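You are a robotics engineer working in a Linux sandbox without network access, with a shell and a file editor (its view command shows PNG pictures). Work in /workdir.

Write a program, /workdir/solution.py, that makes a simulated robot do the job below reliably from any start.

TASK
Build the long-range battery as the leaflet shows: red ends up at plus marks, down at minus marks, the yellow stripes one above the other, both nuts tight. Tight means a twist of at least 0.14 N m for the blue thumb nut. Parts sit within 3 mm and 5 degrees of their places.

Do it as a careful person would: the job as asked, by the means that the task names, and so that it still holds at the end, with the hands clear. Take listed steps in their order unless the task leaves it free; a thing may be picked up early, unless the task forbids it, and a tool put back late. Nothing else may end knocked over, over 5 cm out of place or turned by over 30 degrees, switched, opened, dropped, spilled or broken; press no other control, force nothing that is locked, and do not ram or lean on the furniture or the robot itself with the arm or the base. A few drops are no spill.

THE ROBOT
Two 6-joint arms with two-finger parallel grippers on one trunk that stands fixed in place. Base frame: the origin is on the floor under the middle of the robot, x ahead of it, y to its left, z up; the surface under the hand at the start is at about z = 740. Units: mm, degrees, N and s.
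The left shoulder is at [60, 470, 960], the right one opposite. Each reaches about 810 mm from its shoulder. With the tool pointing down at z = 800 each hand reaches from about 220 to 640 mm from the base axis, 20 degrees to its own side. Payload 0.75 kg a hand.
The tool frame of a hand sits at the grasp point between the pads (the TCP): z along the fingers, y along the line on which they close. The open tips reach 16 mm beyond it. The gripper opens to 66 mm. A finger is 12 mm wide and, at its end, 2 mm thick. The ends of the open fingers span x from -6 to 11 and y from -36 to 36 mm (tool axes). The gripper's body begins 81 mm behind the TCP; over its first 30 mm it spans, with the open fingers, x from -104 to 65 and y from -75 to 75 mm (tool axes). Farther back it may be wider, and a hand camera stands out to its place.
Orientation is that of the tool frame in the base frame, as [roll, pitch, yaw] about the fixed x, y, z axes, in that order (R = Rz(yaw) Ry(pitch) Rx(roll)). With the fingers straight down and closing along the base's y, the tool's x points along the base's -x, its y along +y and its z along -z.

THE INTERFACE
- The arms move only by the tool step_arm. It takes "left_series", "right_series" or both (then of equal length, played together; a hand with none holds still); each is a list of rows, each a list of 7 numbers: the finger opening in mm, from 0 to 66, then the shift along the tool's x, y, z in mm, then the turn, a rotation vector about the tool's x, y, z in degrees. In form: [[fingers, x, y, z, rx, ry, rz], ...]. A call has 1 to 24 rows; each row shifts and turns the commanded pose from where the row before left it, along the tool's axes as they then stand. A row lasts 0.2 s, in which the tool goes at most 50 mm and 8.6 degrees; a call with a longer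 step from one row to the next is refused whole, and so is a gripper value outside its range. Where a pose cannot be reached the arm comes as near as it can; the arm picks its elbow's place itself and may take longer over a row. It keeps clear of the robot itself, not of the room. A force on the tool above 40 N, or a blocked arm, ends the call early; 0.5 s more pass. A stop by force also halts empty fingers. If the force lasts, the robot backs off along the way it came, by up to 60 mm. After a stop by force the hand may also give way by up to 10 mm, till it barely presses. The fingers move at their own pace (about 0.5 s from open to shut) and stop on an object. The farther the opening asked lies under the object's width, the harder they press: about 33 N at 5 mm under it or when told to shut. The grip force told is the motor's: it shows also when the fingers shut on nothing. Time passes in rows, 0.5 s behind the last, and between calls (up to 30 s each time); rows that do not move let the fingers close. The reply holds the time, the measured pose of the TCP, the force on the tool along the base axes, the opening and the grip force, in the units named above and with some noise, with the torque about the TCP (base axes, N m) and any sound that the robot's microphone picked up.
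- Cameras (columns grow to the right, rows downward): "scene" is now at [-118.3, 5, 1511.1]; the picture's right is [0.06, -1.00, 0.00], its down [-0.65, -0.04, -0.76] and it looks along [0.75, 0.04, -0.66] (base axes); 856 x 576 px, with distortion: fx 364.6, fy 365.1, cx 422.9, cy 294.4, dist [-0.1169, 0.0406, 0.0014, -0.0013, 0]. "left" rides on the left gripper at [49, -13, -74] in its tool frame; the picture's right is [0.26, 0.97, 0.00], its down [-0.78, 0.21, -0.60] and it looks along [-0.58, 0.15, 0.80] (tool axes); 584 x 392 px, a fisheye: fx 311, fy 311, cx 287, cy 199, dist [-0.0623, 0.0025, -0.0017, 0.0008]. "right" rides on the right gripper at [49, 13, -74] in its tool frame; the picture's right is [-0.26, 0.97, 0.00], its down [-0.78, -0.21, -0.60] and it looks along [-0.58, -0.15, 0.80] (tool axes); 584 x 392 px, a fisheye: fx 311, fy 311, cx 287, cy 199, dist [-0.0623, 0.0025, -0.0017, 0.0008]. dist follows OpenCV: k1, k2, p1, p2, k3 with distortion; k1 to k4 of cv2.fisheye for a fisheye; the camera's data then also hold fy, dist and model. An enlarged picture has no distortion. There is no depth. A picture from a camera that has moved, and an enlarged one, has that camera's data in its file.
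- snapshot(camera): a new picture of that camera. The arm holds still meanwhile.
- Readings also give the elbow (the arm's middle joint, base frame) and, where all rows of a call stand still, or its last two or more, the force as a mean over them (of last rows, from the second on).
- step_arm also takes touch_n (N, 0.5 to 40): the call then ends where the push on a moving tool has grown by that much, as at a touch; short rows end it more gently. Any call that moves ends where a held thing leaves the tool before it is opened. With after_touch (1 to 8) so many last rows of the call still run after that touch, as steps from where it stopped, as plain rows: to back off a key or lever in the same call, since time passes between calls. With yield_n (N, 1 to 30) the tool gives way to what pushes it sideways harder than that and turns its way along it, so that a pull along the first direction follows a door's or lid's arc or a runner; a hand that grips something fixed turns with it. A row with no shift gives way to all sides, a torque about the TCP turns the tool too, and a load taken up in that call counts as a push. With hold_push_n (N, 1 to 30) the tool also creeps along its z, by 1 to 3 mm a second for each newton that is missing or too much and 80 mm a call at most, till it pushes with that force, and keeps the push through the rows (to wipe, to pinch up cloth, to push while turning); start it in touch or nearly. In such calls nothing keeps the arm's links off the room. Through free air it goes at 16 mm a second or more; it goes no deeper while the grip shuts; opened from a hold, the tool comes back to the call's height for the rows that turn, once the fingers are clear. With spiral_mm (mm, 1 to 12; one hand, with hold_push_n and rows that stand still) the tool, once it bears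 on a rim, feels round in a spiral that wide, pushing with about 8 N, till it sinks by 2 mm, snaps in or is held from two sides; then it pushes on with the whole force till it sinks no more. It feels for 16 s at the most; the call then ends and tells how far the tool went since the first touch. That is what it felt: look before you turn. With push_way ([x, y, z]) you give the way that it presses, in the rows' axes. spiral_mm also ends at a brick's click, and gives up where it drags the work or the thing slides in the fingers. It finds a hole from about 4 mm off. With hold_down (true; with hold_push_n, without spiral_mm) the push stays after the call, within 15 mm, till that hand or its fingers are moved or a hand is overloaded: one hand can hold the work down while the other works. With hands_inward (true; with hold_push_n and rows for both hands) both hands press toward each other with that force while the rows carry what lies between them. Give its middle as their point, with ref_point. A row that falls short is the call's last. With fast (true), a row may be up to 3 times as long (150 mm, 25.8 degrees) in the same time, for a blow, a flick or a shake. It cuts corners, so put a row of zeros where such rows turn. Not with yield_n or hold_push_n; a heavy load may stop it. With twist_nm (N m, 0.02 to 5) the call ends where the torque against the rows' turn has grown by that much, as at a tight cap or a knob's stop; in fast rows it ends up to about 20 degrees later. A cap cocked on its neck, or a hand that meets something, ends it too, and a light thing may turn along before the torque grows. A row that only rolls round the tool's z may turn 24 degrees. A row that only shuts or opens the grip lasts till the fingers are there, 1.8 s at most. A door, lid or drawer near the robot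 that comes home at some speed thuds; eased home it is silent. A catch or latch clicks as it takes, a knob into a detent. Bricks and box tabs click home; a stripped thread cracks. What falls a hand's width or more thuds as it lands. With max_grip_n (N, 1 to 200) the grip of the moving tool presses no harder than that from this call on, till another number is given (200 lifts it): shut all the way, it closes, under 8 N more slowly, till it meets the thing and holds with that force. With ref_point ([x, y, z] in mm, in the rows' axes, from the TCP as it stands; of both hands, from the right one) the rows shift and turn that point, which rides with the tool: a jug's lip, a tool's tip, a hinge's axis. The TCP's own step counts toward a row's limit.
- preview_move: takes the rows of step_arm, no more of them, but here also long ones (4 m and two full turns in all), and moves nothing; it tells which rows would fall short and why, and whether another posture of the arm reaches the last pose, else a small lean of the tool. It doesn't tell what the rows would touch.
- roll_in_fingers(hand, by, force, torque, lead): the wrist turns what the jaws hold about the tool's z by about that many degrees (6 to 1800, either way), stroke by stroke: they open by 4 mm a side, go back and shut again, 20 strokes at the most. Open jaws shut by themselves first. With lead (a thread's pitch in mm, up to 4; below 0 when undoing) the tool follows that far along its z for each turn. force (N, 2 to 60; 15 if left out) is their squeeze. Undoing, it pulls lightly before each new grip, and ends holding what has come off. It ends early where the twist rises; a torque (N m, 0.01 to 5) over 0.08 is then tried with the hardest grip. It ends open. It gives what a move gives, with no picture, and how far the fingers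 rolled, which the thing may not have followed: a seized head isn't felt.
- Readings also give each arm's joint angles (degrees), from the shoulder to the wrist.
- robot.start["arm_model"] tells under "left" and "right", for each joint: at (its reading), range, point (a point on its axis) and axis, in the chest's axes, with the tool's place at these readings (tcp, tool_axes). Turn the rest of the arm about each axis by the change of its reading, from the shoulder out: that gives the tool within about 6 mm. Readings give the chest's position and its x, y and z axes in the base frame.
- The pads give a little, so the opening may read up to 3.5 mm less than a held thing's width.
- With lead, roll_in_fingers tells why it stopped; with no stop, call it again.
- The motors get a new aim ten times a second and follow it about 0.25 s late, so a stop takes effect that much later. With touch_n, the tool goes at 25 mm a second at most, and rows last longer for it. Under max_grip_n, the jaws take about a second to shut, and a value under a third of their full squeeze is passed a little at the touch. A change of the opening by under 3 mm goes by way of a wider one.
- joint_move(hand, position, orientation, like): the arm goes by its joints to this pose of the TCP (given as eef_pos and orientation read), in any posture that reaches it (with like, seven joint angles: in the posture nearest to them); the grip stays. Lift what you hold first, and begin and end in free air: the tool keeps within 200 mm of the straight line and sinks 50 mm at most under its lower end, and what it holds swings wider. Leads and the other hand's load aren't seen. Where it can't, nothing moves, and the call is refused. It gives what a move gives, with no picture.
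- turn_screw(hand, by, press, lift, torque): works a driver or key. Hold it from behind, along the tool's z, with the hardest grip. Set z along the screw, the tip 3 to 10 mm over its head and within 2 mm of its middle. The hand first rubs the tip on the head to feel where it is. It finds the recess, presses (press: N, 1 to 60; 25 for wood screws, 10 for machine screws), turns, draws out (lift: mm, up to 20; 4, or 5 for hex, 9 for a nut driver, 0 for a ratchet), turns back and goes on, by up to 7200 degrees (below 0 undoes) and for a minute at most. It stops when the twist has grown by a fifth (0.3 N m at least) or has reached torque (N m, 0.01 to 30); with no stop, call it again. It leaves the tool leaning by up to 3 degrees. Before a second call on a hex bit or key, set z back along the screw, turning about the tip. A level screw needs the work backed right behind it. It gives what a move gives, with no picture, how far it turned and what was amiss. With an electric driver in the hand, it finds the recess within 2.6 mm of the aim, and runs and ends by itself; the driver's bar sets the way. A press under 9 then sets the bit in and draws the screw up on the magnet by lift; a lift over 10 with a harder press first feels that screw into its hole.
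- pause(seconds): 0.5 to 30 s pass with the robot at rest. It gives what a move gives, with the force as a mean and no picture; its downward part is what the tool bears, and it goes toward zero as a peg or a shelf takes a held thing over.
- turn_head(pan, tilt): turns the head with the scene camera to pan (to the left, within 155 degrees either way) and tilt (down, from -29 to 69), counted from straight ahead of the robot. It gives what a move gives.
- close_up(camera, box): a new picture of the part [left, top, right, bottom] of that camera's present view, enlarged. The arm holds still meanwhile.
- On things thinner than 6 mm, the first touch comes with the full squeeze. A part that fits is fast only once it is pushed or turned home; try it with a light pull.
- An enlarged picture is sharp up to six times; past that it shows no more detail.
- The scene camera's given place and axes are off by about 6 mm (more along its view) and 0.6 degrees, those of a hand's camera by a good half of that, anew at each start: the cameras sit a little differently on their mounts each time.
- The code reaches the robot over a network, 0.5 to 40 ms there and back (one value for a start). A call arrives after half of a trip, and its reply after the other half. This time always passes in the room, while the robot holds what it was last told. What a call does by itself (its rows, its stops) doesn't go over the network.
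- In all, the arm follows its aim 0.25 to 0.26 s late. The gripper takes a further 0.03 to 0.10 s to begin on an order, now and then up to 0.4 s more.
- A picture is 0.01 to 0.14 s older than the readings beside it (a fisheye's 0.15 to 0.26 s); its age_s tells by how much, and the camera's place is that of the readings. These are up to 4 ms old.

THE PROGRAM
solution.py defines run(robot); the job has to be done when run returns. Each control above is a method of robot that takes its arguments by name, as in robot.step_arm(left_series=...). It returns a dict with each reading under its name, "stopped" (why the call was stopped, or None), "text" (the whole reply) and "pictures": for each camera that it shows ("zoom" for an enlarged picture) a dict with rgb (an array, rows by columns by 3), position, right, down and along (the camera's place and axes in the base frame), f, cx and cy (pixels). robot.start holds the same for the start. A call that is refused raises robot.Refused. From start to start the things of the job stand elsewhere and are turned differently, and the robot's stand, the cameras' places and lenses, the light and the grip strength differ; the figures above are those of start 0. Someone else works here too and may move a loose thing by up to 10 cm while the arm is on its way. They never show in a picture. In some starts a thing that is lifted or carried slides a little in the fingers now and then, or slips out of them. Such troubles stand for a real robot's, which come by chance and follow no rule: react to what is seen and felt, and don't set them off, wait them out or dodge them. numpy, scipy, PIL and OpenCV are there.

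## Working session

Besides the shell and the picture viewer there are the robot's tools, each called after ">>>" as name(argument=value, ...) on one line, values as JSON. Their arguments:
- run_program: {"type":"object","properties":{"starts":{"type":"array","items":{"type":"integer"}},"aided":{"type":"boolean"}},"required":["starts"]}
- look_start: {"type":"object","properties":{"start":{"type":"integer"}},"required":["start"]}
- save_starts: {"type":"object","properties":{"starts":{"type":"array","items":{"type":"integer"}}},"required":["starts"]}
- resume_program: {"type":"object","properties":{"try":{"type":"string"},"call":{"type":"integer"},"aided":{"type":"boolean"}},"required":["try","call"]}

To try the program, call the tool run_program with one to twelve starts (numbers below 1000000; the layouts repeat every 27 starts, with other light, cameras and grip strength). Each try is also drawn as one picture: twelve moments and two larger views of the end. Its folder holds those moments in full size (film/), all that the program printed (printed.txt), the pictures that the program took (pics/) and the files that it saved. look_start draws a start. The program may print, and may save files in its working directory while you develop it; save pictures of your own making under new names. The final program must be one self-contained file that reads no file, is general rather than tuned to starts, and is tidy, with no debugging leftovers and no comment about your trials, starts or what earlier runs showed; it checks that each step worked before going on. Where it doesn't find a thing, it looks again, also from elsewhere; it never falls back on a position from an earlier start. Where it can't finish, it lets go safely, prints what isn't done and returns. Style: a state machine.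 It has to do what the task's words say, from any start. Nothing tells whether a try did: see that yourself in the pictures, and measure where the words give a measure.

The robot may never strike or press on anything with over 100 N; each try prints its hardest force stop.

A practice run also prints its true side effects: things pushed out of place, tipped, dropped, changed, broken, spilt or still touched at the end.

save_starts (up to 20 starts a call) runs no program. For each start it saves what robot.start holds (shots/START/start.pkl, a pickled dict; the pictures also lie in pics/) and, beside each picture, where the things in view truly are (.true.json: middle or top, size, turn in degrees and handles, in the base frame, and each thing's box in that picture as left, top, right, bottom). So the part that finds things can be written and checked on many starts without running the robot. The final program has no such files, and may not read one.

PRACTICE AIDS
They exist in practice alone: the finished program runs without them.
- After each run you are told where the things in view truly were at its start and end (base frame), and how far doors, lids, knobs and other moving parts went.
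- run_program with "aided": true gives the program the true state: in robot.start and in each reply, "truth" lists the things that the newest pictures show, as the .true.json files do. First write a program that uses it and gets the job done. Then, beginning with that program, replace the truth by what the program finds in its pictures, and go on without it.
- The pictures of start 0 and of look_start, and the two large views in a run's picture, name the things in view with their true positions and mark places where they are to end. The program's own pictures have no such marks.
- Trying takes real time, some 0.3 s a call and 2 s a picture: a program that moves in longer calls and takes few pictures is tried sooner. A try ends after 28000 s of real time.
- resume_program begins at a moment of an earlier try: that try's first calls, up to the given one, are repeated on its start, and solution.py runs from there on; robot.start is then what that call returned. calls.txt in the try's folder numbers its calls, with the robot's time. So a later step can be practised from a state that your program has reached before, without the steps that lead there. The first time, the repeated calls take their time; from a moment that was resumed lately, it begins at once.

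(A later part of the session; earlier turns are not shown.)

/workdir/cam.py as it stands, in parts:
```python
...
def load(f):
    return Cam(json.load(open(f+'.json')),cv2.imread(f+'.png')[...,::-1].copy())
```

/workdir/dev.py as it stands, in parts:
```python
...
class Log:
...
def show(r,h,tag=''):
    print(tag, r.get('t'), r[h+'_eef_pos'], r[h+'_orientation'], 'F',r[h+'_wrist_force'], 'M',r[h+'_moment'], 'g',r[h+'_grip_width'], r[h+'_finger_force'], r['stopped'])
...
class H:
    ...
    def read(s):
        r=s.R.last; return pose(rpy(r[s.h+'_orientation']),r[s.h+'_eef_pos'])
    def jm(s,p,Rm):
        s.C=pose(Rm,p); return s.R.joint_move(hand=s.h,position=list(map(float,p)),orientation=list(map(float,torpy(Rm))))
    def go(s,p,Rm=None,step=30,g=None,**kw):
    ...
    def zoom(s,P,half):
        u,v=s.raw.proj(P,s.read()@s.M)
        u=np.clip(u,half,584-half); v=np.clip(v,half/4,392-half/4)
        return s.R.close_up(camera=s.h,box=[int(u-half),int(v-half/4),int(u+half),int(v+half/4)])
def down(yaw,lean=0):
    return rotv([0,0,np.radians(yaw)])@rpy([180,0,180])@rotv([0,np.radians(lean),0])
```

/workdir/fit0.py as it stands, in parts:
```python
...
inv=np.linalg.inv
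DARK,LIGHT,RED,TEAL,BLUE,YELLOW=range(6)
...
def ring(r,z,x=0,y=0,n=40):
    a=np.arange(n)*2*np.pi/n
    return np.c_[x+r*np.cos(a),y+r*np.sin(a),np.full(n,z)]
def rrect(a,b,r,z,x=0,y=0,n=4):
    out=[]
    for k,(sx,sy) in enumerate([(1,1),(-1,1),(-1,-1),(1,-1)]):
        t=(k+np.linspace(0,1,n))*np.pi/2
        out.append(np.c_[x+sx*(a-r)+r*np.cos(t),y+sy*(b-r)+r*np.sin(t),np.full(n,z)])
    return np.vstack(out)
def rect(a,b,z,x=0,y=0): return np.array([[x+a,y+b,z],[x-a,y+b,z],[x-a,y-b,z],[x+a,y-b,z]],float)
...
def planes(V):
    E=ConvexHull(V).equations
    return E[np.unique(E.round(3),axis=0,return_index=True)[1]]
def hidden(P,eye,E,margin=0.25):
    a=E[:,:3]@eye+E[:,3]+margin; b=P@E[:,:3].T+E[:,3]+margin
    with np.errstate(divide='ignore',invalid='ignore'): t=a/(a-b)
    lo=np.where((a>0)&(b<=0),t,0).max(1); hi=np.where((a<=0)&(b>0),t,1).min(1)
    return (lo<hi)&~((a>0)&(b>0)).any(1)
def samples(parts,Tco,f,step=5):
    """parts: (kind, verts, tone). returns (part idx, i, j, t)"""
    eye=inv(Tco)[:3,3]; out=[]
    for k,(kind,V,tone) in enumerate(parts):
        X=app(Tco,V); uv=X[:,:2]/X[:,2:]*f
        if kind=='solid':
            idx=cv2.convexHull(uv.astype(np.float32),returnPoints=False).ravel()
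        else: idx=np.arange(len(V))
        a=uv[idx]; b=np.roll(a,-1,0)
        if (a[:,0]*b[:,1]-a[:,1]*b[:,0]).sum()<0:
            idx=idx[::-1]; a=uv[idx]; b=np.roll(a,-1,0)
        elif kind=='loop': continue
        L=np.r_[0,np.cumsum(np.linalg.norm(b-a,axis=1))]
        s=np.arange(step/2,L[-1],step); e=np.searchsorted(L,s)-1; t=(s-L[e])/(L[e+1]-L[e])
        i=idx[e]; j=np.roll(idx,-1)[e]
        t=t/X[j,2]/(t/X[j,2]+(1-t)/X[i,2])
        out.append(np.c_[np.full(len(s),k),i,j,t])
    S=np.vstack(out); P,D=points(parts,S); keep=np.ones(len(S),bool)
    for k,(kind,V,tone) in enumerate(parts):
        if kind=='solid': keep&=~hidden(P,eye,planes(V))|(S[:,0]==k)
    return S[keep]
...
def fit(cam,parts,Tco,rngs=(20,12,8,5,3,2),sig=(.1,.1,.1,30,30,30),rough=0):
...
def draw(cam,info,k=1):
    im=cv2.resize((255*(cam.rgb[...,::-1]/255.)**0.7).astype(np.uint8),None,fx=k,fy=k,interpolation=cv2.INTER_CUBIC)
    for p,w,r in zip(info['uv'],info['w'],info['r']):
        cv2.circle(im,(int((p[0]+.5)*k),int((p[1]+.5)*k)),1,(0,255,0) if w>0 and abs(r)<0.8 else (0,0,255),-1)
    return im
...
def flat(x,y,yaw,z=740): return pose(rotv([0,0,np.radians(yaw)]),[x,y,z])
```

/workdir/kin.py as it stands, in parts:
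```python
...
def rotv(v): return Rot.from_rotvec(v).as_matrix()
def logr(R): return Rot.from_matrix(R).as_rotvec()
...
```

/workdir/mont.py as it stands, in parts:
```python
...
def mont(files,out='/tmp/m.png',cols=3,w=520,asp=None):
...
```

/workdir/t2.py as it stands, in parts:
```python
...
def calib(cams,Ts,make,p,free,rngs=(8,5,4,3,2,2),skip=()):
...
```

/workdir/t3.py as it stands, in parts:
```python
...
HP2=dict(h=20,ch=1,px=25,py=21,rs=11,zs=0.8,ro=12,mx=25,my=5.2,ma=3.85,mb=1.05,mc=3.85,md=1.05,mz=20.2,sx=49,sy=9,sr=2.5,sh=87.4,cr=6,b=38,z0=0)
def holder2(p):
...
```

View /tmp/m.png

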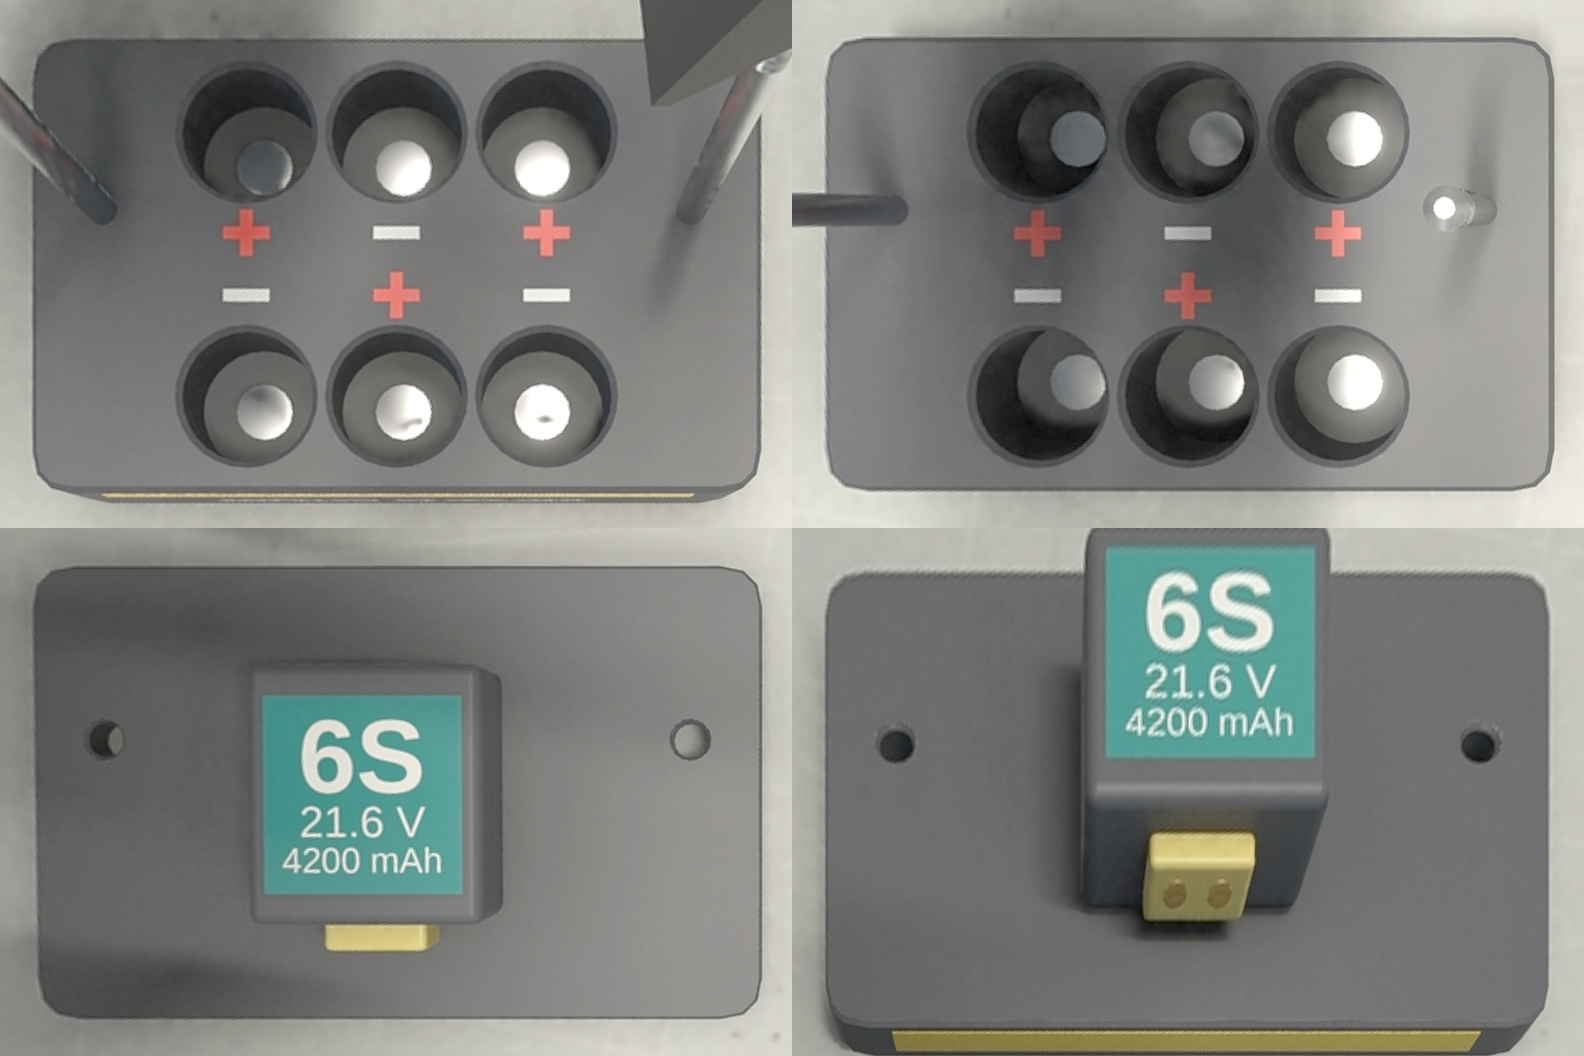

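```bash
cd /workdir; python3 - <<'EOF'
s=open('fit0.py').read()
s=s.replace("keep&=~hidden(P,eye,planes(V))|(S[:,0]==k)","keep&=~hidden(P,eye,planes(V))|(S[:,0]==k)|((k==0)&np.array([p[0]=='loop' for p in parts])[S[:,0].astype(int)])")
open('fit0.py','w').write(s)
EOF
cat > t4.py <<'EOF'
from t3 import *
LP3=dict(h=6,z0=0,ch=.5,cb=.5,hx=49,hy=9,hr=2.9,hz=5.5,la=15,lb=15,ly=0,lz=22.2,ba=18,bb=20,by=0,cr=6,b=38,sa=49,s0=1.5,s1=4.5,sy=38.5,ka=8,ky=25,k0=10,k1=18)
def lid3(p):
    h=p['h']; c=p['ch']; b=p['b']; cb=p['cb']
    parts=[('solid',np.vstack([rrect(61,b,p['cr'],p['z0']),rrect(61,b,p['cr'],h-c),rrect(61-c,b-c,p['cr']-c,h)]),DARK)]
    for i in (-1,1): parts.append(('loop',ring(p['hr'],p['hz'],i*p['hx'],p['hy']),DARK))
    parts.append(('loop',rect(p['la'],p['lb'],p['lz'],0,p['ly']),TEAL))
    parts.append(('solid',np.vstack([rrect(p['ba'],p['bb'],2,h,0,p['by']),rrect(p['ba'],p['bb'],2,20,0,p['by']),rrect(p['ba']-.6,p['bb']-.6,1.4,21.4,0,p['by']),rrect(p['ba']-2,p['bb']-2,.1,22,0,p['by'])]),DARK))
    parts.append(('solid',np.array([[x*p['sa'],y,z] for x in(-1,1) for y in (-37.9,-p['sy']) for z in (p['s0'],p['s1'])]),YELLOW))
    parts.append(('solid',np.array([[x*p['ka'],y,z] for x in(-1,1) for y in (-19.9,-p['ky']) for z in (p['k0'],p['k1'])]),YELLOW))
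    return parts
CP=dict(r=10.5,L=70,c=.7,c0=.7,zb=58,rb=4.4,zt=70,rn=8,z0=0)
def cell(p):
    r=p['r']
    return [('solid',np.vstack([ring(r-p['c0'],0),ring(r,p['c0']),ring(r,p['zb'])]),TEAL),('solid',np.vstack([ring(r,p['zb']),ring(r,p['L']-p['c']),ring(r-p['c'],p['L'])]),RED),('loop',ring(p['rb'],p['zt'])[:],TEAL)]
if __name__=='__main__':
  ims=[]; out=pickle.load(open('/tmp/poses.pkl','rb'))
  for names,make,p,W,fixed in (([10,15,19,24,29,34,42],holder2,dict(HP2,py=22),flat(396,113,9),['h']),([48,54,66,72,60,78],lid3,LP3,flat(544,457,-78),['z0'])):
    cams=[load(f'runs/004_start5/pics/{i:03d}_zoom') for i in names]; Ts=[]
    for i,c in zip(names,cams):
        T=inv(out[i])@W
        if i in(60,78): T,info=fit(c,[make(p)[k] for k in (0,3,5,6)],T,rngs=(15,15,12,8,5,3))
        Ts.append(T)
    p,Ts=calib(cams,Ts,make,p,[k for k in p if k not in fixed],rngs=(4,3,2,2,1.5))
    for i,c,T in zip(names,cams,Ts):
        Tc=W@inv(T); out[i]=Tc
        print(i,'drot',np.degrees(logr(Tc[:3,:3]@c.T[:3,:3].T)),'dp',Tc[:3,3]-c.T[:3,3])
        if i>42: ims.append(draw(c,fit(c,make(p),T,rngs=(2,))[1]))
  pickle.dump(out,open('/tmp/poses2.pkl','wb'))
  cams=[load(f'runs/004_start5/pics/{i:03d}_zoom') for i in (85,91,97)]; Ts=[]; W=flat(369,440,0)
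  for c in cams:
    C=c.T.copy(); C[:3,:3]=rotv(np.radians([-3.6,-2.5,4.8]))@C[:3,:3]
    T,info=fit(c,cell(CP),inv(C)@W,rough=160,rngs=(30,20,12,8,5),sig=(.02,.02,.001,30,30,30)); Ts.append(T)
  p,Ts=calib(cams,Ts,cell,CP,['L','c','c0','zb','rb','zt'])
  for c,T in zip(cams,Ts):
    Tc=W@inv(T); print('drot',np.degrees(logr(Tc[:3,:3]@c.T[:3,:3].T)),'dp',Tc[:3,3]-c.T[:3,3])
    ims.append(draw(c,fit(c,cell(p),T,rngs=(2,))[1]))
  mont(ims,cols=3,w=500)
EOF
time python3 t4.py
```

```text
{'h': 20.0, 'ch': 0.83, 'px': 25.0, 'py': 22.0, 'rs': 10.9, 'zs': 0.9, 'ro': 12.0, 'mx': 25.0, 'my': 5.2, 'ma': 3.86, 'mb': 1.06, 'mc': 3.85, 'md': 1.05, 'mz': 20.3, 'sx': 49.0, 'sy': 9.0, 'sr': 2.47, 'sh': 87.46, 'cr': 6.22, 'b': 38.02, 'z0': 0.07} 0.06703525369619395
10 drot [-3.56  1.8   4.6 ] dp [-4.42  2.51  4.15]
15 drot [-3.36  1.56  4.51] dp [-2.01  6.2   1.47]
19 drot [-3.86  1.48  4.46] dp [ 0.87 -1.05  8.68]
24 drot [-3.74  1.38  4.39] dp [2.86 0.53 7.27]
29 drot [-3.37  1.33  4.45] dp [1.88 5.07 2.83]
34 drot [-3.47  1.68  5.57] dp [-3.2   5.12  3.56]
42 drot [-3.64  2.82  4.28] dp [-7.02  1.23  1.27]
{'h': 6.09, 'z0': 0.0, 'ch': 1.73, 'cb': 0.5, 'hx': 48.67, 'hy': 8.76, 'hr': 3.2, 'hz': 4.69, 'la': 14.9, 'lb': 14.94, 'ly': -0.29, 'lz': 21.83, 'ba': 17.81, 'bb': 19.73, 'by': -0.41, 'cr': 6.81, 'b': 38.18, 'sa': 49.64, 's0': 1.02, 's1': 4.46, 'sy': 38.18, 'ka': 7.82, 'ky': 24.52, 'k0': 9.28, 'k1': 16.6} 0.11380515773643002
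48 drot [-3.83 -1.39  5.25] dp [-4.7   1.17  2.  ]
54 drot [-4.09 -2.15  5.18] dp [-0.67  3.16  7.02]
66 drot [-3.65 -2.35  5.23] dp [-1.57  7.61  4.55]
72 drot [-4.08 -1.24  5.81] dp [-5.8   1.9   0.49]
60 drot [-1.23 -0.66  4.76] dp [-3.4  -1.41  0.63]
78 drot [-4.67 -2.66  4.65] dp [-14.36  -1.15  -4.22]
{'r': 10.5, 'L': 68.87, 'c': 0.86, 'c0': 0.21, 'zb': 55.92, 'rb': 4.52, 'zt': 68.82, 'rn': 8.0, 'z0': 0.0} 0.12543486491536512
drot [-3.47 -0.93  4.68] dp [-3.77 -0.46  0.97]
drot [-3.3  2.1  3.5] dp [-11.33   9.41  -1.79]
drot [-2.68 -0.99  4.84] dp [-2.61 -0.16  0.92]
real	0m17.777s
user	0m22.290s
sys	0m0.368s
```

View /tmp/m.png

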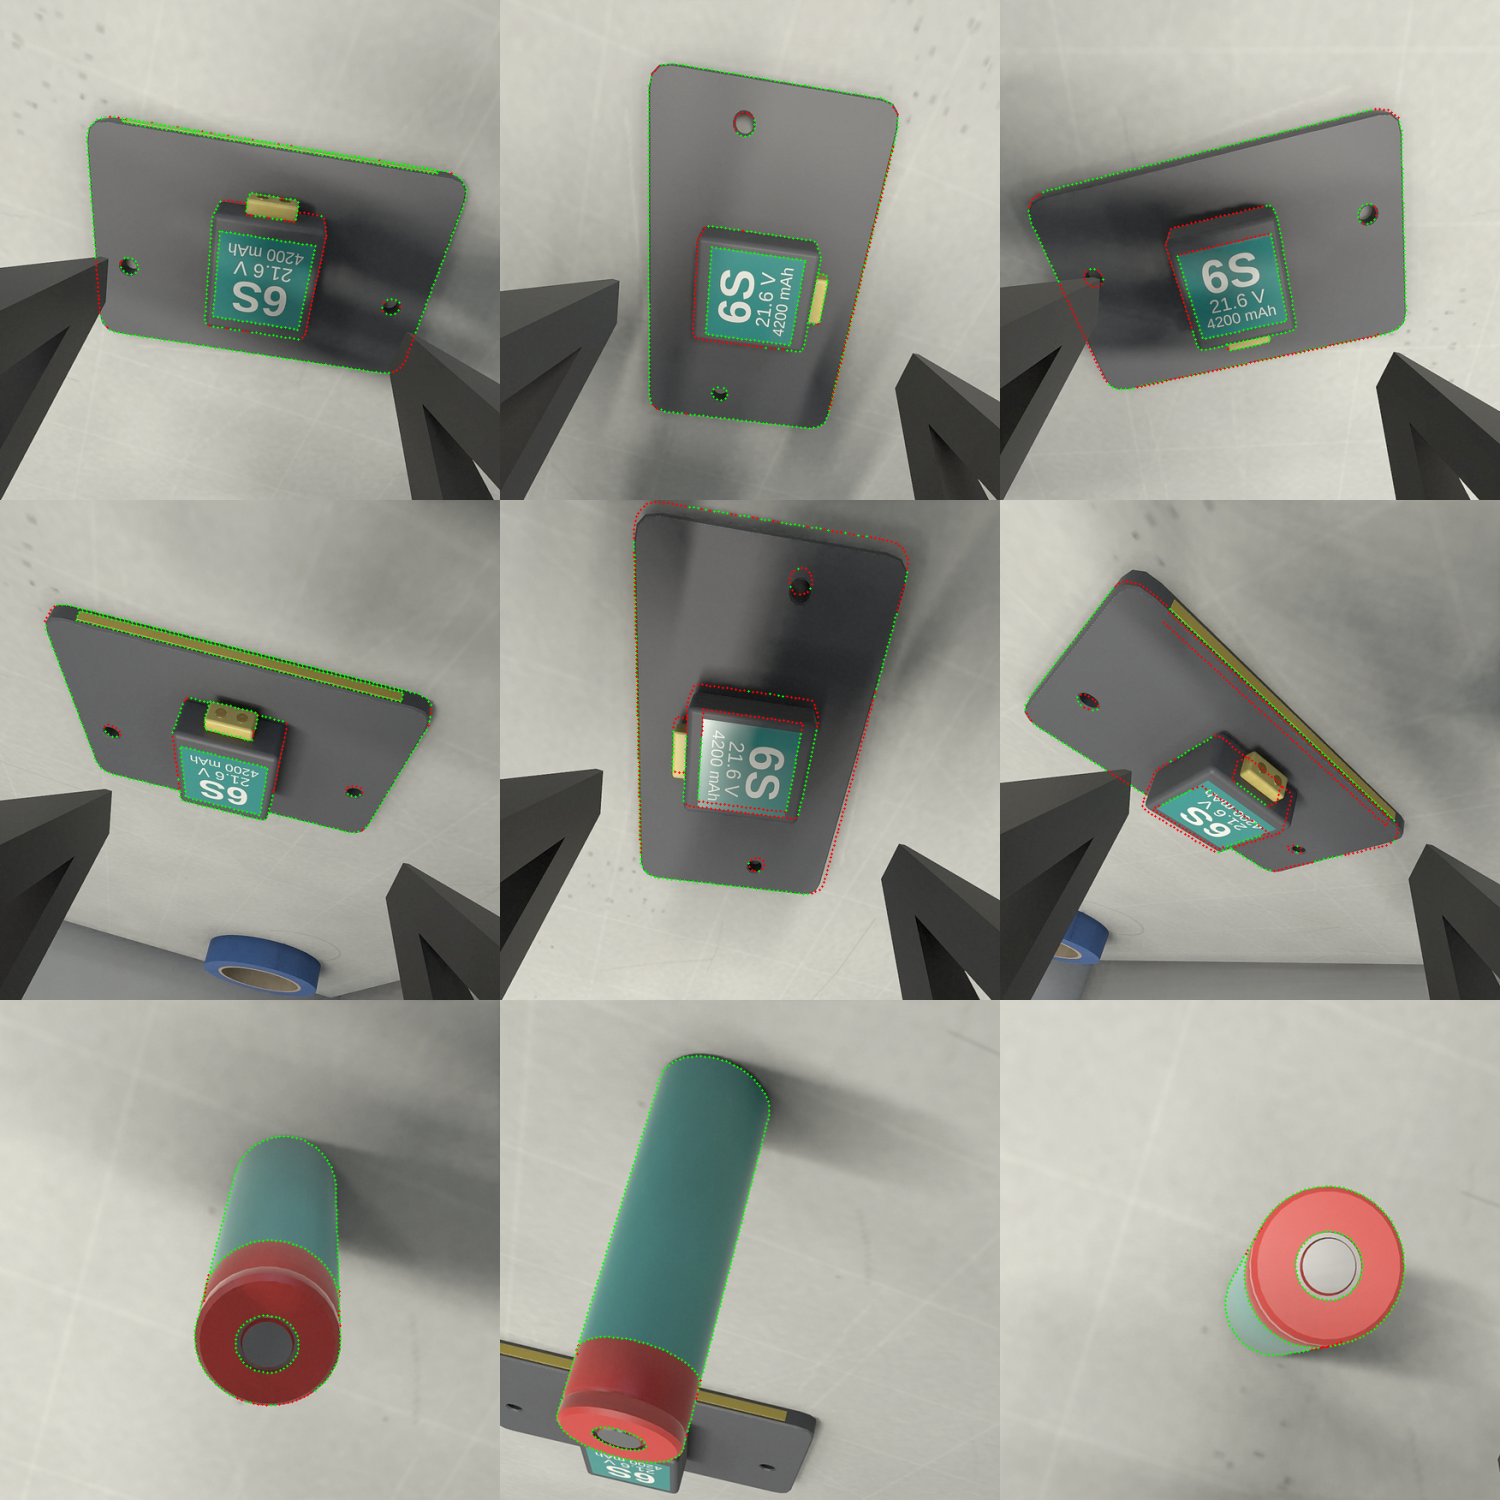

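```bash
cd /workdir; cat > solution.py <<'EOF'
import sys; sys.path.insert(0,'/workdir')
from dev import *
def run(robot):
    R=Log(robot); L=H(R,'left'); K=Kin(robot.start['arm_model']['left'])
    def qm(): return K.ik(L.read(),np.array(R.last['left_joint angles'])[J6])
    def send(qs):
        rows=[]
        for q in qs:
            T=K.fk(q); D=np.linalg.inv(L.C)@T; rows.append([float(x) for x in [66,*D[:3,3],*np.degrees(logr(D[:3,:3]))]]); L.C=T
        return R.step_arm(left_series=rows)
    L.jm([400,113,880],down(-30)); R.pause(seconds=0.5)
    q0=K.ik(L.C,qm()); out=[]; rng=np.random.default_rng(0)
    def rec(tag,q,pic=False):
        out.append((tag,R.n,q.copy(),qm(),R.last['left_wrist_force'],R.last['left_moment'],R.n+1 if pic else None))
        if pic: L.zoom([396,113,765],130)
    for i,a in enumerate(list(np.arange(0,1.3,.15))+list(np.arange(1.2,-1.3,-.15))+list(np.arange(-1.2,1.3,.15))):
        q=q0+a*np.array([1,1,-1,1,1,1]); send([q]); rec('tri',q,i%3==0)
    for i in range(14):
        q=q0+rng.uniform(-.5,.5,6); amp=np.array([1,1,-1,1,1,1])*np.array([1.1,1.1,1.2,.8,.8,.8])
        n=10
        send([q+amp*(-1)**k*(1-k/n) for k in range(n+1)]); rec('dith',q,i%2==0)
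    for i in range(10):
        q=q0+rng.uniform(-.5,.5,6); amp=np.array([1,-1,1,1,1,1])*np.array([1.6,1.6,1.8,1.2,1.2,1.2])
        send([q+amp*k for k in (1,1,.8,.6,.4,.25,.12,.05,0)]); rec('ramp',q,i%2==0)
    pickle.dump(out,open('out.pkl','wb'))
EOF
```

```text
(no output)
```

>>> run_program(starts=[5])

```text
start 5: the program ran to its end; ended at 98 s after 96 calls; force stops 0; side effects: none; picture: runs/005_start5/film.png
truly, at the start (base frame, mm): cell holder middle [396.0, 113.0, 784.0], turned 9.0 degrees; teal cell middle [502.0, 45.0, 775.0], turned 144.0 degrees; teal cell middle [435.0, -93.0, 780.0], turned -90.0 degrees; teal cell middle [369.0, 440.0, 775.0], turned 26.0 degrees; teal cell middle [435.0, -9.0, 780.0], turned -90.0 degrees; teal cell middle [587.0, -51.0, 775.0], turned 170.0 degrees; teal cell middle [616.0, 123.0, 780.0], turned -87.0 degrees; contact lid middle [544.0, 457.0, 751.0], turned -78.0 degrees; blue thumb nut middle [402.0, -199.0, 747.0], turned 153.0 degrees; blue thumb nut middle [514.0, -199.0, 747.0], turned 101.0 degrees; cell rack middle [435.0, -51.0, 750.0], turned -90.0 degrees
truly, at the end (base frame, mm): cell holder middle [396.0, 113.0, 784.0], turned 9.0 degrees; teal cell middle [502.0, 45.0, 775.0], turned 144.0 degrees; teal cell middle [435.0, -93.0, 780.0], turned -90.0 degrees; teal cell middle [369.0, 440.0, 775.0], turned 26.0 degrees; teal cell middle [435.0, -9.0, 780.0], turned -90.0 degrees; teal cell middle [587.0, -51.0, 775.0], turned 170.0 degrees; teal cell middle [616.0, 123.0, 780.0], turned -87.0 degrees; contact lid middle [544.0, 457.0, 751.0], turned -78.0 degrees; blue thumb nut middle [402.0, -199.0, 747.0], turned 153.0 degrees; blue thumb nut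 middle [514.0, -199.0, 747.0], turned 101.0 degrees; cell rack middle [435.0, -51.0, 750.0], turned -90.0 degrees; cell rack middle [613.0, 165.0, 750.0], turned -87.0 degrees; leaflet middle [806.0, 23.0, 873.0], turned -86.0 degrees
```

```bash
cd /workdir; cat > t5.py <<'EOF'
from t3 import *
import glob
D='runs/005_start5/'
out=pickle.load(open(D+'out.pkl','rb')); W=flat(396,113,9); parts=holder2(dict(HP2,py=22,rs=10.9,zs=.9,ch=.8,mz=20.3))
files=sorted(glob.glob(D+'pics/*zoom.png')); k=0; prev=None
st=pickle.load(open('shots/5/start.pkl','rb')); K=Kin(st['arm_model']['left'])
for tag,n,qc,qm,F,M,pic in out:
    s=f'{tag} e {qc-qm} dq {qm-prev if prev is not None else 0}'; prev=qm
    if pic:
        c=load(files[k][:-4]); k+=1
        C=c.T.copy(); C[:3,:3]=rotv(np.radians([-3.6,1.6,4.5]))@C[:3,:3]; C[:3,3]+=[-4,1.5,5]
        T,info=fit(c,parts,inv(C)@W,rngs=(12,8,5,3,2,2)); Tc=W@inv(T)
        Tr=K.fk(qm); Tt=Tc@inv(c.T)@Tr
        s+=f" drot {np.degrees(logr(Tc[:3,:3]@c.T[:3,:3].T))} dtcp {Tt[:3,3]-Tr[:3,3]}"
    print(s)
EOF
python3 t5.py
```

```text
tri e [-0.11 -0.37 -0.36  0.02  0.09 -0.22] dq 0 drot [-3.72  1.85  4.46] dtcp [-5.27  0.16  4.82]
tri e [ 0.07 -0.45 -0.5   0.02 -0.02  0.01] dq [-0.03  0.23 -0.01  0.15  0.26 -0.08]
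tri e [ 0.22 -0.32 -0.76  0.14  0.18  0.18] dq [-0.    0.03  0.12  0.03 -0.05 -0.01]
tri e [ 0.37 -0.22 -0.88  0.29  0.34  0.23] dq [-0.    0.04 -0.03  0.   -0.01  0.1 ] drot [-3.68  1.81  4.47] dtcp [-5.34  0.02  4.99]
tri e [ 0.37 -0.26 -0.98 -0.07  0.46  0.3 ] dq [ 0.15  0.19 -0.05  0.5   0.03  0.07]
tri e [ 0.25 -0.18 -1.21  0.21  0.52  0.03] dq [ 0.28  0.08  0.07 -0.13  0.1   0.42]
tri e [ 0.36 -0.33 -1.19 -0.17  0.21  0.12] dq [ 0.04  0.29 -0.17  0.53  0.45  0.06] drot [-3.6   1.57  4.47] dtcp [-4.68  0.17  5.28]
tri e [ 0.44 -0.23 -1.38 -0.02  0.46  0.21] dq [ 0.07  0.06  0.04  0.   -0.1   0.06]
tri e [ 0.39 -0.29 -1.29  0.02  0.3   0.19] dq [ 0.2   0.21 -0.24  0.1   0.31  0.17]
tri e [ 0.38 -0.3  -1.26  0.02  0.28  0.18] dq [ 0.01  0.01 -0.03  0.    0.03  0.01] drot [-3.61  1.84  4.54] dtcp [-5.23 -0.03  5.28]
tri e [ 0.22 -0.53 -0.96 -0.13  0.06  0.02] dq [ 0.01  0.08 -0.15  0.    0.06  0.02]
tri e [ 0.08 -0.78 -0.7  -0.07 -0.17 -0.09] dq [-0.01  0.1  -0.11 -0.21  0.08 -0.05]
tri e [-0.07 -0.87 -0.63 -0.21 -0.29 -0.05] dq [ 0.   -0.06  0.08 -0.01 -0.02 -0.19] drot [-3.58  1.87  4.53] dtcp [-5.5   0.18  5.12]
tri e [-0.23 -1.03 -0.54  0.21 -0.02 -0.19] dq [ 0.01  0.    0.06 -0.57 -0.42 -0.01]
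tri e [-0.29 -1.15 -0.35 -0.07  0.01 -0.1 ] dq [-0.1  -0.03 -0.04  0.13 -0.18 -0.24]
tri e [-0.25 -1.29 -0.23 -0.25 -0.21 -0.06] dq [-0.18 -0.01  0.03  0.02  0.07 -0.19] drot [-3.67  1.8   4.5 ] dtcp [-5.61 -0.1   5.29]
tri e [-0.38 -1.42 -0.37 -0.07  0.22 -0.2 ] dq [-0.02 -0.03  0.29 -0.33 -0.58 -0.01]
tri e [-0.38 -1.54 -0.25 -0.21  0.07 -0.2 ] dq [-0.15 -0.03  0.03 -0.01 -0.   -0.15]
tri e [-0.32 -1.7  -0.28 -0.18 -0.03 -0.2 ] dq [-0.2   0.02  0.18 -0.18 -0.04 -0.14] drot [-3.86  1.89  4.62] dtcp [-5.22 -0.99  6.07]
tri e [-0.47 -1.75 -0.34 -0.19 -0.01 -0.2 ] dq [-0.   -0.11  0.21 -0.14 -0.17 -0.15]
tri e [-0.45 -1.93 -0.14 -0.1  -0.15 -0.27] dq [-0.17  0.03 -0.05 -0.24 -0.02 -0.08]
tri e [-0.32 -2.02 -0.   -0.24 -0.34 -0.13] dq [-0.29 -0.05  0.01 -0.01  0.04 -0.28] drot [-3.66  1.75  4.5 ] dtcp [-5.73 -0.17  4.89]
tri e [-0.26 -1.95  0.14 -0.33 -0.5  -0.  ] dq [-0.21 -0.22  0.01 -0.07  0.01 -0.28]
tri e [-0.4  -2.07  0.19 -0.24 -0.54 -0.02] dq [-0.02 -0.03  0.1  -0.24 -0.11 -0.13]
tri e [-0.4  -1.86 -0.24 -0.08  0.18 -0.05] dq [-0.14 -0.37  0.58 -0.31 -0.86 -0.12] drot [-3.68  1.81  4.53] dtcp [-5.93  0.3   4.85]
tri e [-0.29 -1.9  -0.13 -0.2   0.06 -0.05] dq [-0.26 -0.11  0.04 -0.03 -0.04 -0.15]
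tri e [-0.28 -1.87 -0.17 -0.2   0.07 -0.04] dq [-0.02 -0.03  0.04 -0.   -0.01 -0.02]
tri e [-0.12 -1.7  -0.35 -0.05  0.23  0.12] dq [-0.01 -0.01  0.02 -0.   -0.01 -0.01] drot [-3.74  1.72  4.53] dtcp [-5.47  0.36  4.77]
tri e [ 0.01 -1.57 -0.53  0.01  0.14  0.08] dq [0.03 0.02 0.03 0.09 0.24 0.19]
tri e [ 0.19 -1.45 -0.55  0.15 -0.22  0.18] dq [-0.04  0.03 -0.13  0.01  0.51  0.05]
tri e [ 0.31 -1.24 -0.78  0.33  0.04  0.18] dq [ 0.03 -0.06  0.08 -0.03 -0.12  0.15] drot [-3.7   1.68  4.48] dtcp [-5.48  0.68  4.88]
tri e [ 0.27 -1.16 -0.82  0.41 -0.05  0.18] dq [ 0.18  0.06 -0.11  0.06  0.24  0.16]
tri e [ 0.33 -0.94 -1.04 -0.09  0.17  0.17] dq [ 0.09 -0.06  0.07  0.66 -0.07  0.16]
tri e [ 0.31 -0.8  -1.15  0.05  0.29  0.05] dq [ 0.17  0.01 -0.04  0.01  0.03  0.27] drot [-3.69  1.72  4.58] dtcp [-4.21  0.99  5.02]
tri e [ 0.31 -0.65 -1.24  0.2   0.38  0.04] dq [ 0.16 -0.   -0.05  0.    0.06  0.15]
tri e [ 0.44 -0.49 -1.37 -0.02  0.39  0.21] dq [ 0.02 -0.01 -0.03  0.37  0.14 -0.01]
tri e [ 0.42 -0.33 -1.52  0.12  0.53  0.28] dq [ 0.17 -0.01  0.01  0.    0.01  0.07] drot [-3.68  1.76  4.59] dtcp [-5.11  0.44  4.93]
tri e [ 0.37 -0.31 -1.18  0.17  0.03  0.17] dq [ 0.19  0.13 -0.49  0.1   0.65  0.26]
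tri e [ 0.36 -0.3  -1.3   0.32  0.3   0.16] dq [ 0.16  0.14 -0.03  0.01 -0.12  0.16]
tri e [ 0.23 -0.25 -1.3   0.43  0.3   0.05] dq [ 0.27  0.1  -0.15  0.04  0.15  0.26] drot [-3.72  1.69  4.51] dtcp [-5.04  0.28  5.44]
tri e [ 0.22 -0.3  -1.16  0.5   0.18 -0.04] dq [ 0.16  0.2  -0.29  0.07  0.28  0.24]
tri e [ 0.33 -0.27 -1.28 -0.16  0.34  0.04] dq [ 0.04  0.12 -0.03  0.82 -0.01  0.07]
tri e [ 0.44 -0.14 -1.41 -0.01  0.49  0.25] dq [ 0.04  0.02 -0.02 -0.   -0.   -0.06] drot [-3.63  1.85  4.56] dtcp [-5.22  0.14  4.97]
dith e [-0.01 -1.42 -0.52  0.17 -0.2  -0.15] dq [-0.61 -0.16 -0.15 -1.87 -0.2  -0.39] drot [-3.72  1.79  4.48] dtcp [-5.42 -0.07  4.88]
dith e [ 0.04 -1.04 -0.57  0.2  -0.02 -0.07] dq [-0.08  0.08  0.56  0.9  -0.17 -0.98]
dith e [-0.08 -1.6  -0.37  0.06 -0.21 -0.21] dq [ 0.37 -0.14 -0.02 -0.62  0.23  0.67] drot [-3.66  1.78  4.52] dtcp [-5.57 -0.12  4.89]
dith e [-0.12 -1.1  -0.87  0.04  0.43  0.09] dq [-0.52 -0.11 -0.19 -0.03 -0.83 -0.19]
dith e [-0.11 -1.17 -0.58  0.05 -0.06 -0.02] dq [0.31 0.04 0.68 0.84 0.51 0.11] drot [-3.62  1.75  4.56] dtcp [-5.35  0.14  5.2 ]
dith e [-0.11 -1.18 -0.81 -0.03  0.37  0.  ] dq [ 0.07  0.02 -0.63 -0.17 -0.59 -0.36]
dith e [-0.04 -1.04 -0.52  0.03  0.12  0.15] dq [-0.27  0.36  0.5  -0.43  0.3  -0.13] drot [-3.65  1.76  4.57] dtcp [-5.43  0.04  4.99]
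dith e [-0.15 -1.5  -0.65  0.21 -0.01 -0.05] dq [ 0.21 -0.09 -0.41  0.35 -0.22  0.5 ]
dith e [-0.11 -1.   -0.73  0.08 -0.17  0.07] dq [-0.55 -0.    0.47 -0.53  0.81 -0.68] drot [-3.67  1.71  4.56] dtcp [-5.39 -0.15  4.94]
dith e [-0.09 -1.55 -0.77  0.1  -0.06 -0.1 ] dq [ 0.23 -0.13 -0.3   0.54 -0.75  0.16]
dith e [-0.03 -1.34 -0.78  0.06 -0.25 -0.05] dq [ 0.01 -0.17 -0.35 -0.18  0.25  0.58] drot [-3.69  1.77  4.52] dtcp [-5.48  0.27  4.94]
dith e [-0.19 -1.11 -0.25 -0.07  0.02  0.04] dq [-0.05  0.51 -0.26 -0.34  0.06  0.16]
dith e [-0.05 -1.07 -0.93  0.06  0.24 -0.03] dq [ 0.1  -0.02  0.82  0.19 -0.22  0.13] drot [-3.71  1.71  4.56] dtcp [-5.34 -0.09  5.08]
dith e [-0.04 -1.52 -0.64  0.14  0.08 -0.04] dq [ 0.5  -0.04 -0.03 -0.01  0.07 -0.19]
ramp e [-0.42 -0.53 -1.03 -0.13 -0.11 -0.11] dq [-0.15 -0.72  0.33  0.7  -0.23  0.01] drot [-3.64  1.84  4.54] dtcp [-5.8  -0.2   4.93]
ramp e [-0.3  -0.51 -0.71 -0.12 -0.48 -0.2 ] dq [ 0.39  0.22 -1.01 -0.07  1.23  0.32]
ramp e [-0.3  -0.2  -1.36  0.01 -0.02 -0.2 ] dq [-0.78 -0.31  1.52 -0.17 -0.96 -0.73] drot [-3.42  1.96  4.75] dtcp [-6.41  0.73  5.  ]
ramp e [-0.25 -0.44 -0.87 -0.06  0.11  0.01] dq [ 0.61  0.19 -1.11 -0.22 -0.17  0.49]
ramp e [-0.39 -0.35 -0.92 -0.14 -0.34 -0.21] dq [-0.63 -0.28  0.4  -0.43  0.73 -0.69] drot [-3.64  1.77  4.5 ] dtcp [-5.8  -0.18  5.01]
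ramp e [-0.33 -0.31 -1.11 -0.23 -0.35 -0.28] dq [ 0.67 -0.26  0.51  0.12  0.14  0.12]
ramp e [-0.26 -0.47 -0.94 -0.31 -0.31 -0.33] dq [-0.49  0.08 -0.13  0.58 -0.62  0.22] drot [-3.66  1.78  4.54] dtcp [-5.49  0.01  5.12]
ramp e [-0.4  -0.32 -0.95 -0.11 -0.36 -0.27] dq [ 0.69 -0.35 -0.83 -0.47  0.38  0.25]
ramp e [-0.21 -0.42 -0.72 -0.22 -0.54  0.06] dq [-0.28  0.43 -0.07  0.24  0.4  -0.26] drot [-3.64  1.86  4.43] dtcp [-5.63 -0.1   4.81]
ramp e [-0.26 -0.23 -1.14 -0.07  0.02  0.18] dq [ 0.2  -0.38  0.69  0.02 -0.52 -0.6 ]
```

```bash
cd /workdir; cat > solution.py <<'EOF'
import sys; sys.path.insert(0,'/workdir')
from dev import *
def run(robot):
    R=Log(robot); L=H(R,'left'); K=Kin(robot.start['arm_model']['left'])
    def qm(): return K.ik(L.read(),np.array(R.last['left_joint angles'])[J6])
    def send(qs):
        rows=[]
        for q in qs:
            T=K.fk(q); D=np.linalg.inv(L.C)@T; rows.append([float(x) for x in [66,*D[:3,3],*np.degrees(logr(D[:3,:3]))]]); L.C=T
        return R.step_arm(left_series=rows)
    L.jm([430,90,880],down(-30)); R.pause(seconds=0.5)
    q0=K.ik(L.C,qm()); out=[]; rng=np.random.default_rng(0)
    amp=np.array([1.4,-2.5,2,1.4,1.4,1.2])
    pats={'step':lambda q:[q+amp*k for k in (1,1,1,0,0)],
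      'step2':lambda q:[q+amp*k for k in (1,1,.5,0,0)],
      'stepneg':lambda q:[q+amp*[-1,1,-1,-1,-1,-1]*k for k in (1,1,1,0,0)],
      'stepmix':lambda q:[q+amp*[1,1,-1,1,1,1]*k for k in (1,1,1,0,0)],
      'big':lambda q:[q+amp*k for k in (1,2,2,2,0,0)],
      'dith':lambda q:[q+np.array([1.2,1.8,-1.6,1,1,1])*(-1)**k*(1-k/20) for k in range(21)],
      'wristdith':lambda q:[q+amp*[1,1,1,0,0,0]*(k<3)+np.array([0,0,0,1,1,1])*(-1)**k*(1-k/12) for k in range(13)]}
    for name,f in pats.items():
        E=[];P=[]
        for i in range(10):
            q=q0+rng.uniform(-.3,.3,6); send(f(q)); m=qm(); E.append(q-m); P.append(((K.fk(m)-K.fk(q))@[0,0,40,1])[:3]@rotv([0,0,np.radians(-46)]))
        np.set_printoptions(precision=2,suppress=True,linewidth=200)
        print(name,np.mean(E,0),np.std(E,0),'tip sd',np.std(P,0))
EOF
```

```text
(no output)
```

>>> run_program(starts=[5,32])

```text
start 5: the program ran to its end; ended at 161 s after 72 calls; force stops 0; side effects: none; picture: runs/006_start5/film.png
truly, at the start (base frame, mm): cell holder middle [396.0, 113.0, 784.0], turned 9.0 degrees; teal cell middle [502.0, 45.0, 775.0], turned 144.0 degrees; teal cell middle [435.0, -93.0, 780.0], turned -90.0 degrees; teal cell middle [369.0, 440.0, 775.0], turned 26.0 degrees; teal cell middle [435.0, -9.0, 780.0], turned -90.0 degrees; teal cell middle [587.0, -51.0, 775.0], turned 170.0 degrees; teal cell middle [616.0, 123.0, 780.0], turned -87.0 degrees; contact lid middle [544.0, 457.0, 751.0], turned -78.0 degrees; blue thumb nut middle [402.0, -199.0, 747.0], turned 153.0 degrees; blue thumb nut middle [514.0, -199.0, 747.0], turned 101.0 degrees; cell rack middle [435.0, -51.0, 750.0], turned -90.0 degrees
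truly, at the end (base frame, mm): cell holder middle [396.0, 113.0, 784.0], turned 9.0 degrees; teal cell middle [502.0, 45.0, 775.0], turned 144.0 degrees; teal cell middle [435.0, -93.0, 780.0], turned -90.0 degrees; teal cell middle [369.0, 440.0, 775.0], turned 26.0 degrees; teal cell middle [435.0, -9.0, 780.0], turned -90.0 degrees; teal cell middle [587.0, -51.0, 775.0], turned 170.0 degrees; teal cell middle [616.0, 123.0, 780.0], turned -87.0 degrees; contact lid middle [544.0, 457.0, 751.0], turned -78.0 degrees; blue thumb nut middle [402.0, -199.0, 747.0], turned 153.0 degrees; blue thumb nut middle [514.0, -199.0, 747.0], turned 101.0 degrees; cell rack middle [435.0, -51.0, 750.0], turned -90.0 degrees; cell rack middle [613.0, 165.0, 750.0], turned -87.0 degrees; leaflet middle [806.0, 23.0, 873.0], turned -86.0 degrees
step [-0.31 -0.41 -1.18 -0.07 -0.1  -0.27] [0.11 0.13 0.27 0.06 0.28 0.07] tip sd [0.92 0.97 0.98]
step2 [-0.3  -0.6  -0.81 -0.03 -0.34 -0.21] [0.06 0.15 0.24 0.16 0.17 0.16] tip sd [0.52 0.64 0.69]
stepneg [ 0.1  -0.47  0.03  0.23 -0.07  0.1 ] [0.1  0.35 0.55 0.13 0.33 0.13] tip sd [1.23 0.92 1.02]
stepmix [-0.24 -0.11 -0.8  -0.07  0.32 -0.31] [0.06 0.24 0.45 0.09 0.27 0.08] tip sd [1.25 0.66 1.04]
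big [ 0.04 -0.46 -1.31 -0.07  0.08 -0.2 ] [0.15 0.25 0.48 0.13 0.32 0.26] tip sd [1.05 1.22 0.77]
dith [ 0.02 -1.39 -0.48  0.1  -0.06  0.02] [0.06 0.16 0.21 0.07 0.17 0.1 ] tip sd [0.8  0.67 1.3 ]
wristdith [-0.23 -0.79 -0.52  0.14 -0.03  0.01] [0.07 0.09 0.17 0.09 0.22 0.1 ] tip sd [0.91 0.7  0.52]

start 32: the program ran to its end; ended at 159 s after 72 calls; force stops 0; side effects: none; picture: runs/006_start32/film.png
truly, at the start (base frame, mm): cell holder middle [396.0, 113.0, 784.0], turned 9.0 degrees; teal cell middle [502.0, 45.0, 775.0], turned 144.0 degrees; teal cell middle [435.0, -93.0, 780.0], turned -90.0 degrees; teal cell middle [369.0, 440.0, 775.0], turned 26.0 degrees; teal cell middle [435.0, -9.0, 780.0], turned -90.0 degrees; teal cell middle [587.0, -51.0, 775.0], turned 170.0 degrees; teal cell middle [616.0, 123.0, 780.0], turned -87.0 degrees; contact lid middle [544.0, 457.0, 751.0], turned -78.0 degrees; blue thumb nut middle [402.0, -199.0, 747.0], turned 153.0 degrees; blue thumb nut middle [514.0, -199.0, 747.0], turned 101.0 degrees; cell rack middle [435.0, -51.0, 750.0], turned -90.0 degrees
truly, at the end (base frame, mm): cell holder middle [396.0, 113.0, 784.0], turned 9.0 degrees; teal cell middle [502.0, 45.0, 775.0], turned 144.0 degrees; teal cell middle [435.0, -93.0, 780.0], turned -90.0 degrees; teal cell middle [369.0, 440.0, 775.0], turned 26.0 degrees; teal cell middle [435.0, -9.0, 780.0], turned -90.0 degrees; teal cell middle [587.0, -51.0, 775.0], turned 170.0 degrees; teal cell middle [616.0, 123.0, 780.0], turned -87.0 degrees; contact lid middle [544.0, 457.0, 751.0], turned -78.0 degrees; blue thumb nut middle [402.0, -199.0, 747.0], turned 153.0 degrees; blue thumb nut middle [514.0, -199.0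, 747.0], turned 101.0 degrees; cell rack middle [435.0, -51.0, 750.0], turned -90.0 degrees; cell rack middle [613.0, 165.0, 750.0], turned -87.0 degrees; leaflet middle [806.0, 23.0, 873.0], turned -86.0 degrees
step [-0.17 -0.6  -0.98 -0.07 -0.12 -0.16] [0.11 0.33 0.57 0.13 0.3  0.1 ] tip sd [1.33 1.04 0.65]
step2 [-0.24 -0.61 -0.89 -0.12 -0.16 -0.18] [0.1  0.19 0.29 0.09 0.23 0.18] tip sd [0.76 0.66 0.77]
stepneg [ 0.17 -0.2  -0.67  0.15  0.37  0.19] [0.14 0.43 0.69 0.12 0.26 0.19] tip sd [1.96 1.22 1.14]
stepmix [-0.08 -0.35 -0.07 -0.14 -0.29 -0.09] [0.13 0.34 0.81 0.11 0.65 0.12] tip sd [1.42 1.25 2.32]
big [-0.07 -0.62 -0.82 -0.05 -0.3  -0.3 ] [0.18 0.37 0.81 0.06 0.53 0.16] tip sd [1.77 1.66 1.96]
dith [-0.   -1.57 -0.3   0.11 -0.2  -0.03] [0.09 0.19 0.37 0.07 0.3  0.13] tip sd [1.22 0.97 2.38]
wristdith [-0.22 -0.88 -0.43  0.1  -0.03 -0.02] [0.09 0.1  0.17 0.09 0.21 0.1 ] tip sd [0.9  0.92 0.41]
```

```bash
cd /workdir; cat > solution.py <<'EOF'
import sys; sys.path.insert(0,'/workdir')
from dev import *
def run(robot):
    R=Log(robot); L=H(R,'left'); Q=H(R,'right')
    th={t['name']:t for t in robot.start['truth']}
    hp=np.array(th['cell holder']['centre']); A,B=(L,Q) if hp[1]>0 else (Q,L); sg=1 if A is L else -1
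    B.jm([380,-sg*380,930],down(0))
    A.jm([hp[0],hp[1],880],down(-sg*45))
    for yaw in (-120,-60,0,60,120):
        A.go([hp[0],hp[1],880],down(-sg*45+yaw)); r=R.pause(seconds=0.5); show(r,A.h,f'{R.n}'); A.zoom([hp[0],hp[1],765],130)
    A.go([380,sg*380,930],down(0))
    for X in (L,Q):
        for g in (66,44,22):
            X.go(X.C[:3,3],g=g); r=R.pause(seconds=1); show(r,X.h,f'{R.n} g')
            R.close_up(camera=X.h,box=[160,165,420,205])
        X.go(X.C[:3,3],g=66)
    if A is Q:
        for yaw,lean in [(20,0),(20,-40),(20,25),(60,-20)]:
            P=np.array([t['centre'] for t in R.last['truth'] if 'nut' in t['name']]); P=P[P[:,0].argmin()]
            Rm=down(yaw,lean); p=P-Rm@np.array([0,0,45])
            Q.go([*Q.C[:2,3],880]); Q.go([p[0],p[1],880],Rm); R.snapshot(camera='right'); Q.go(p); r=R.pause(seconds=0.5); show(r,'right',f'{R.n} {P}'); Q.zoom(P,50)
EOF
```

```text
(no output)
```

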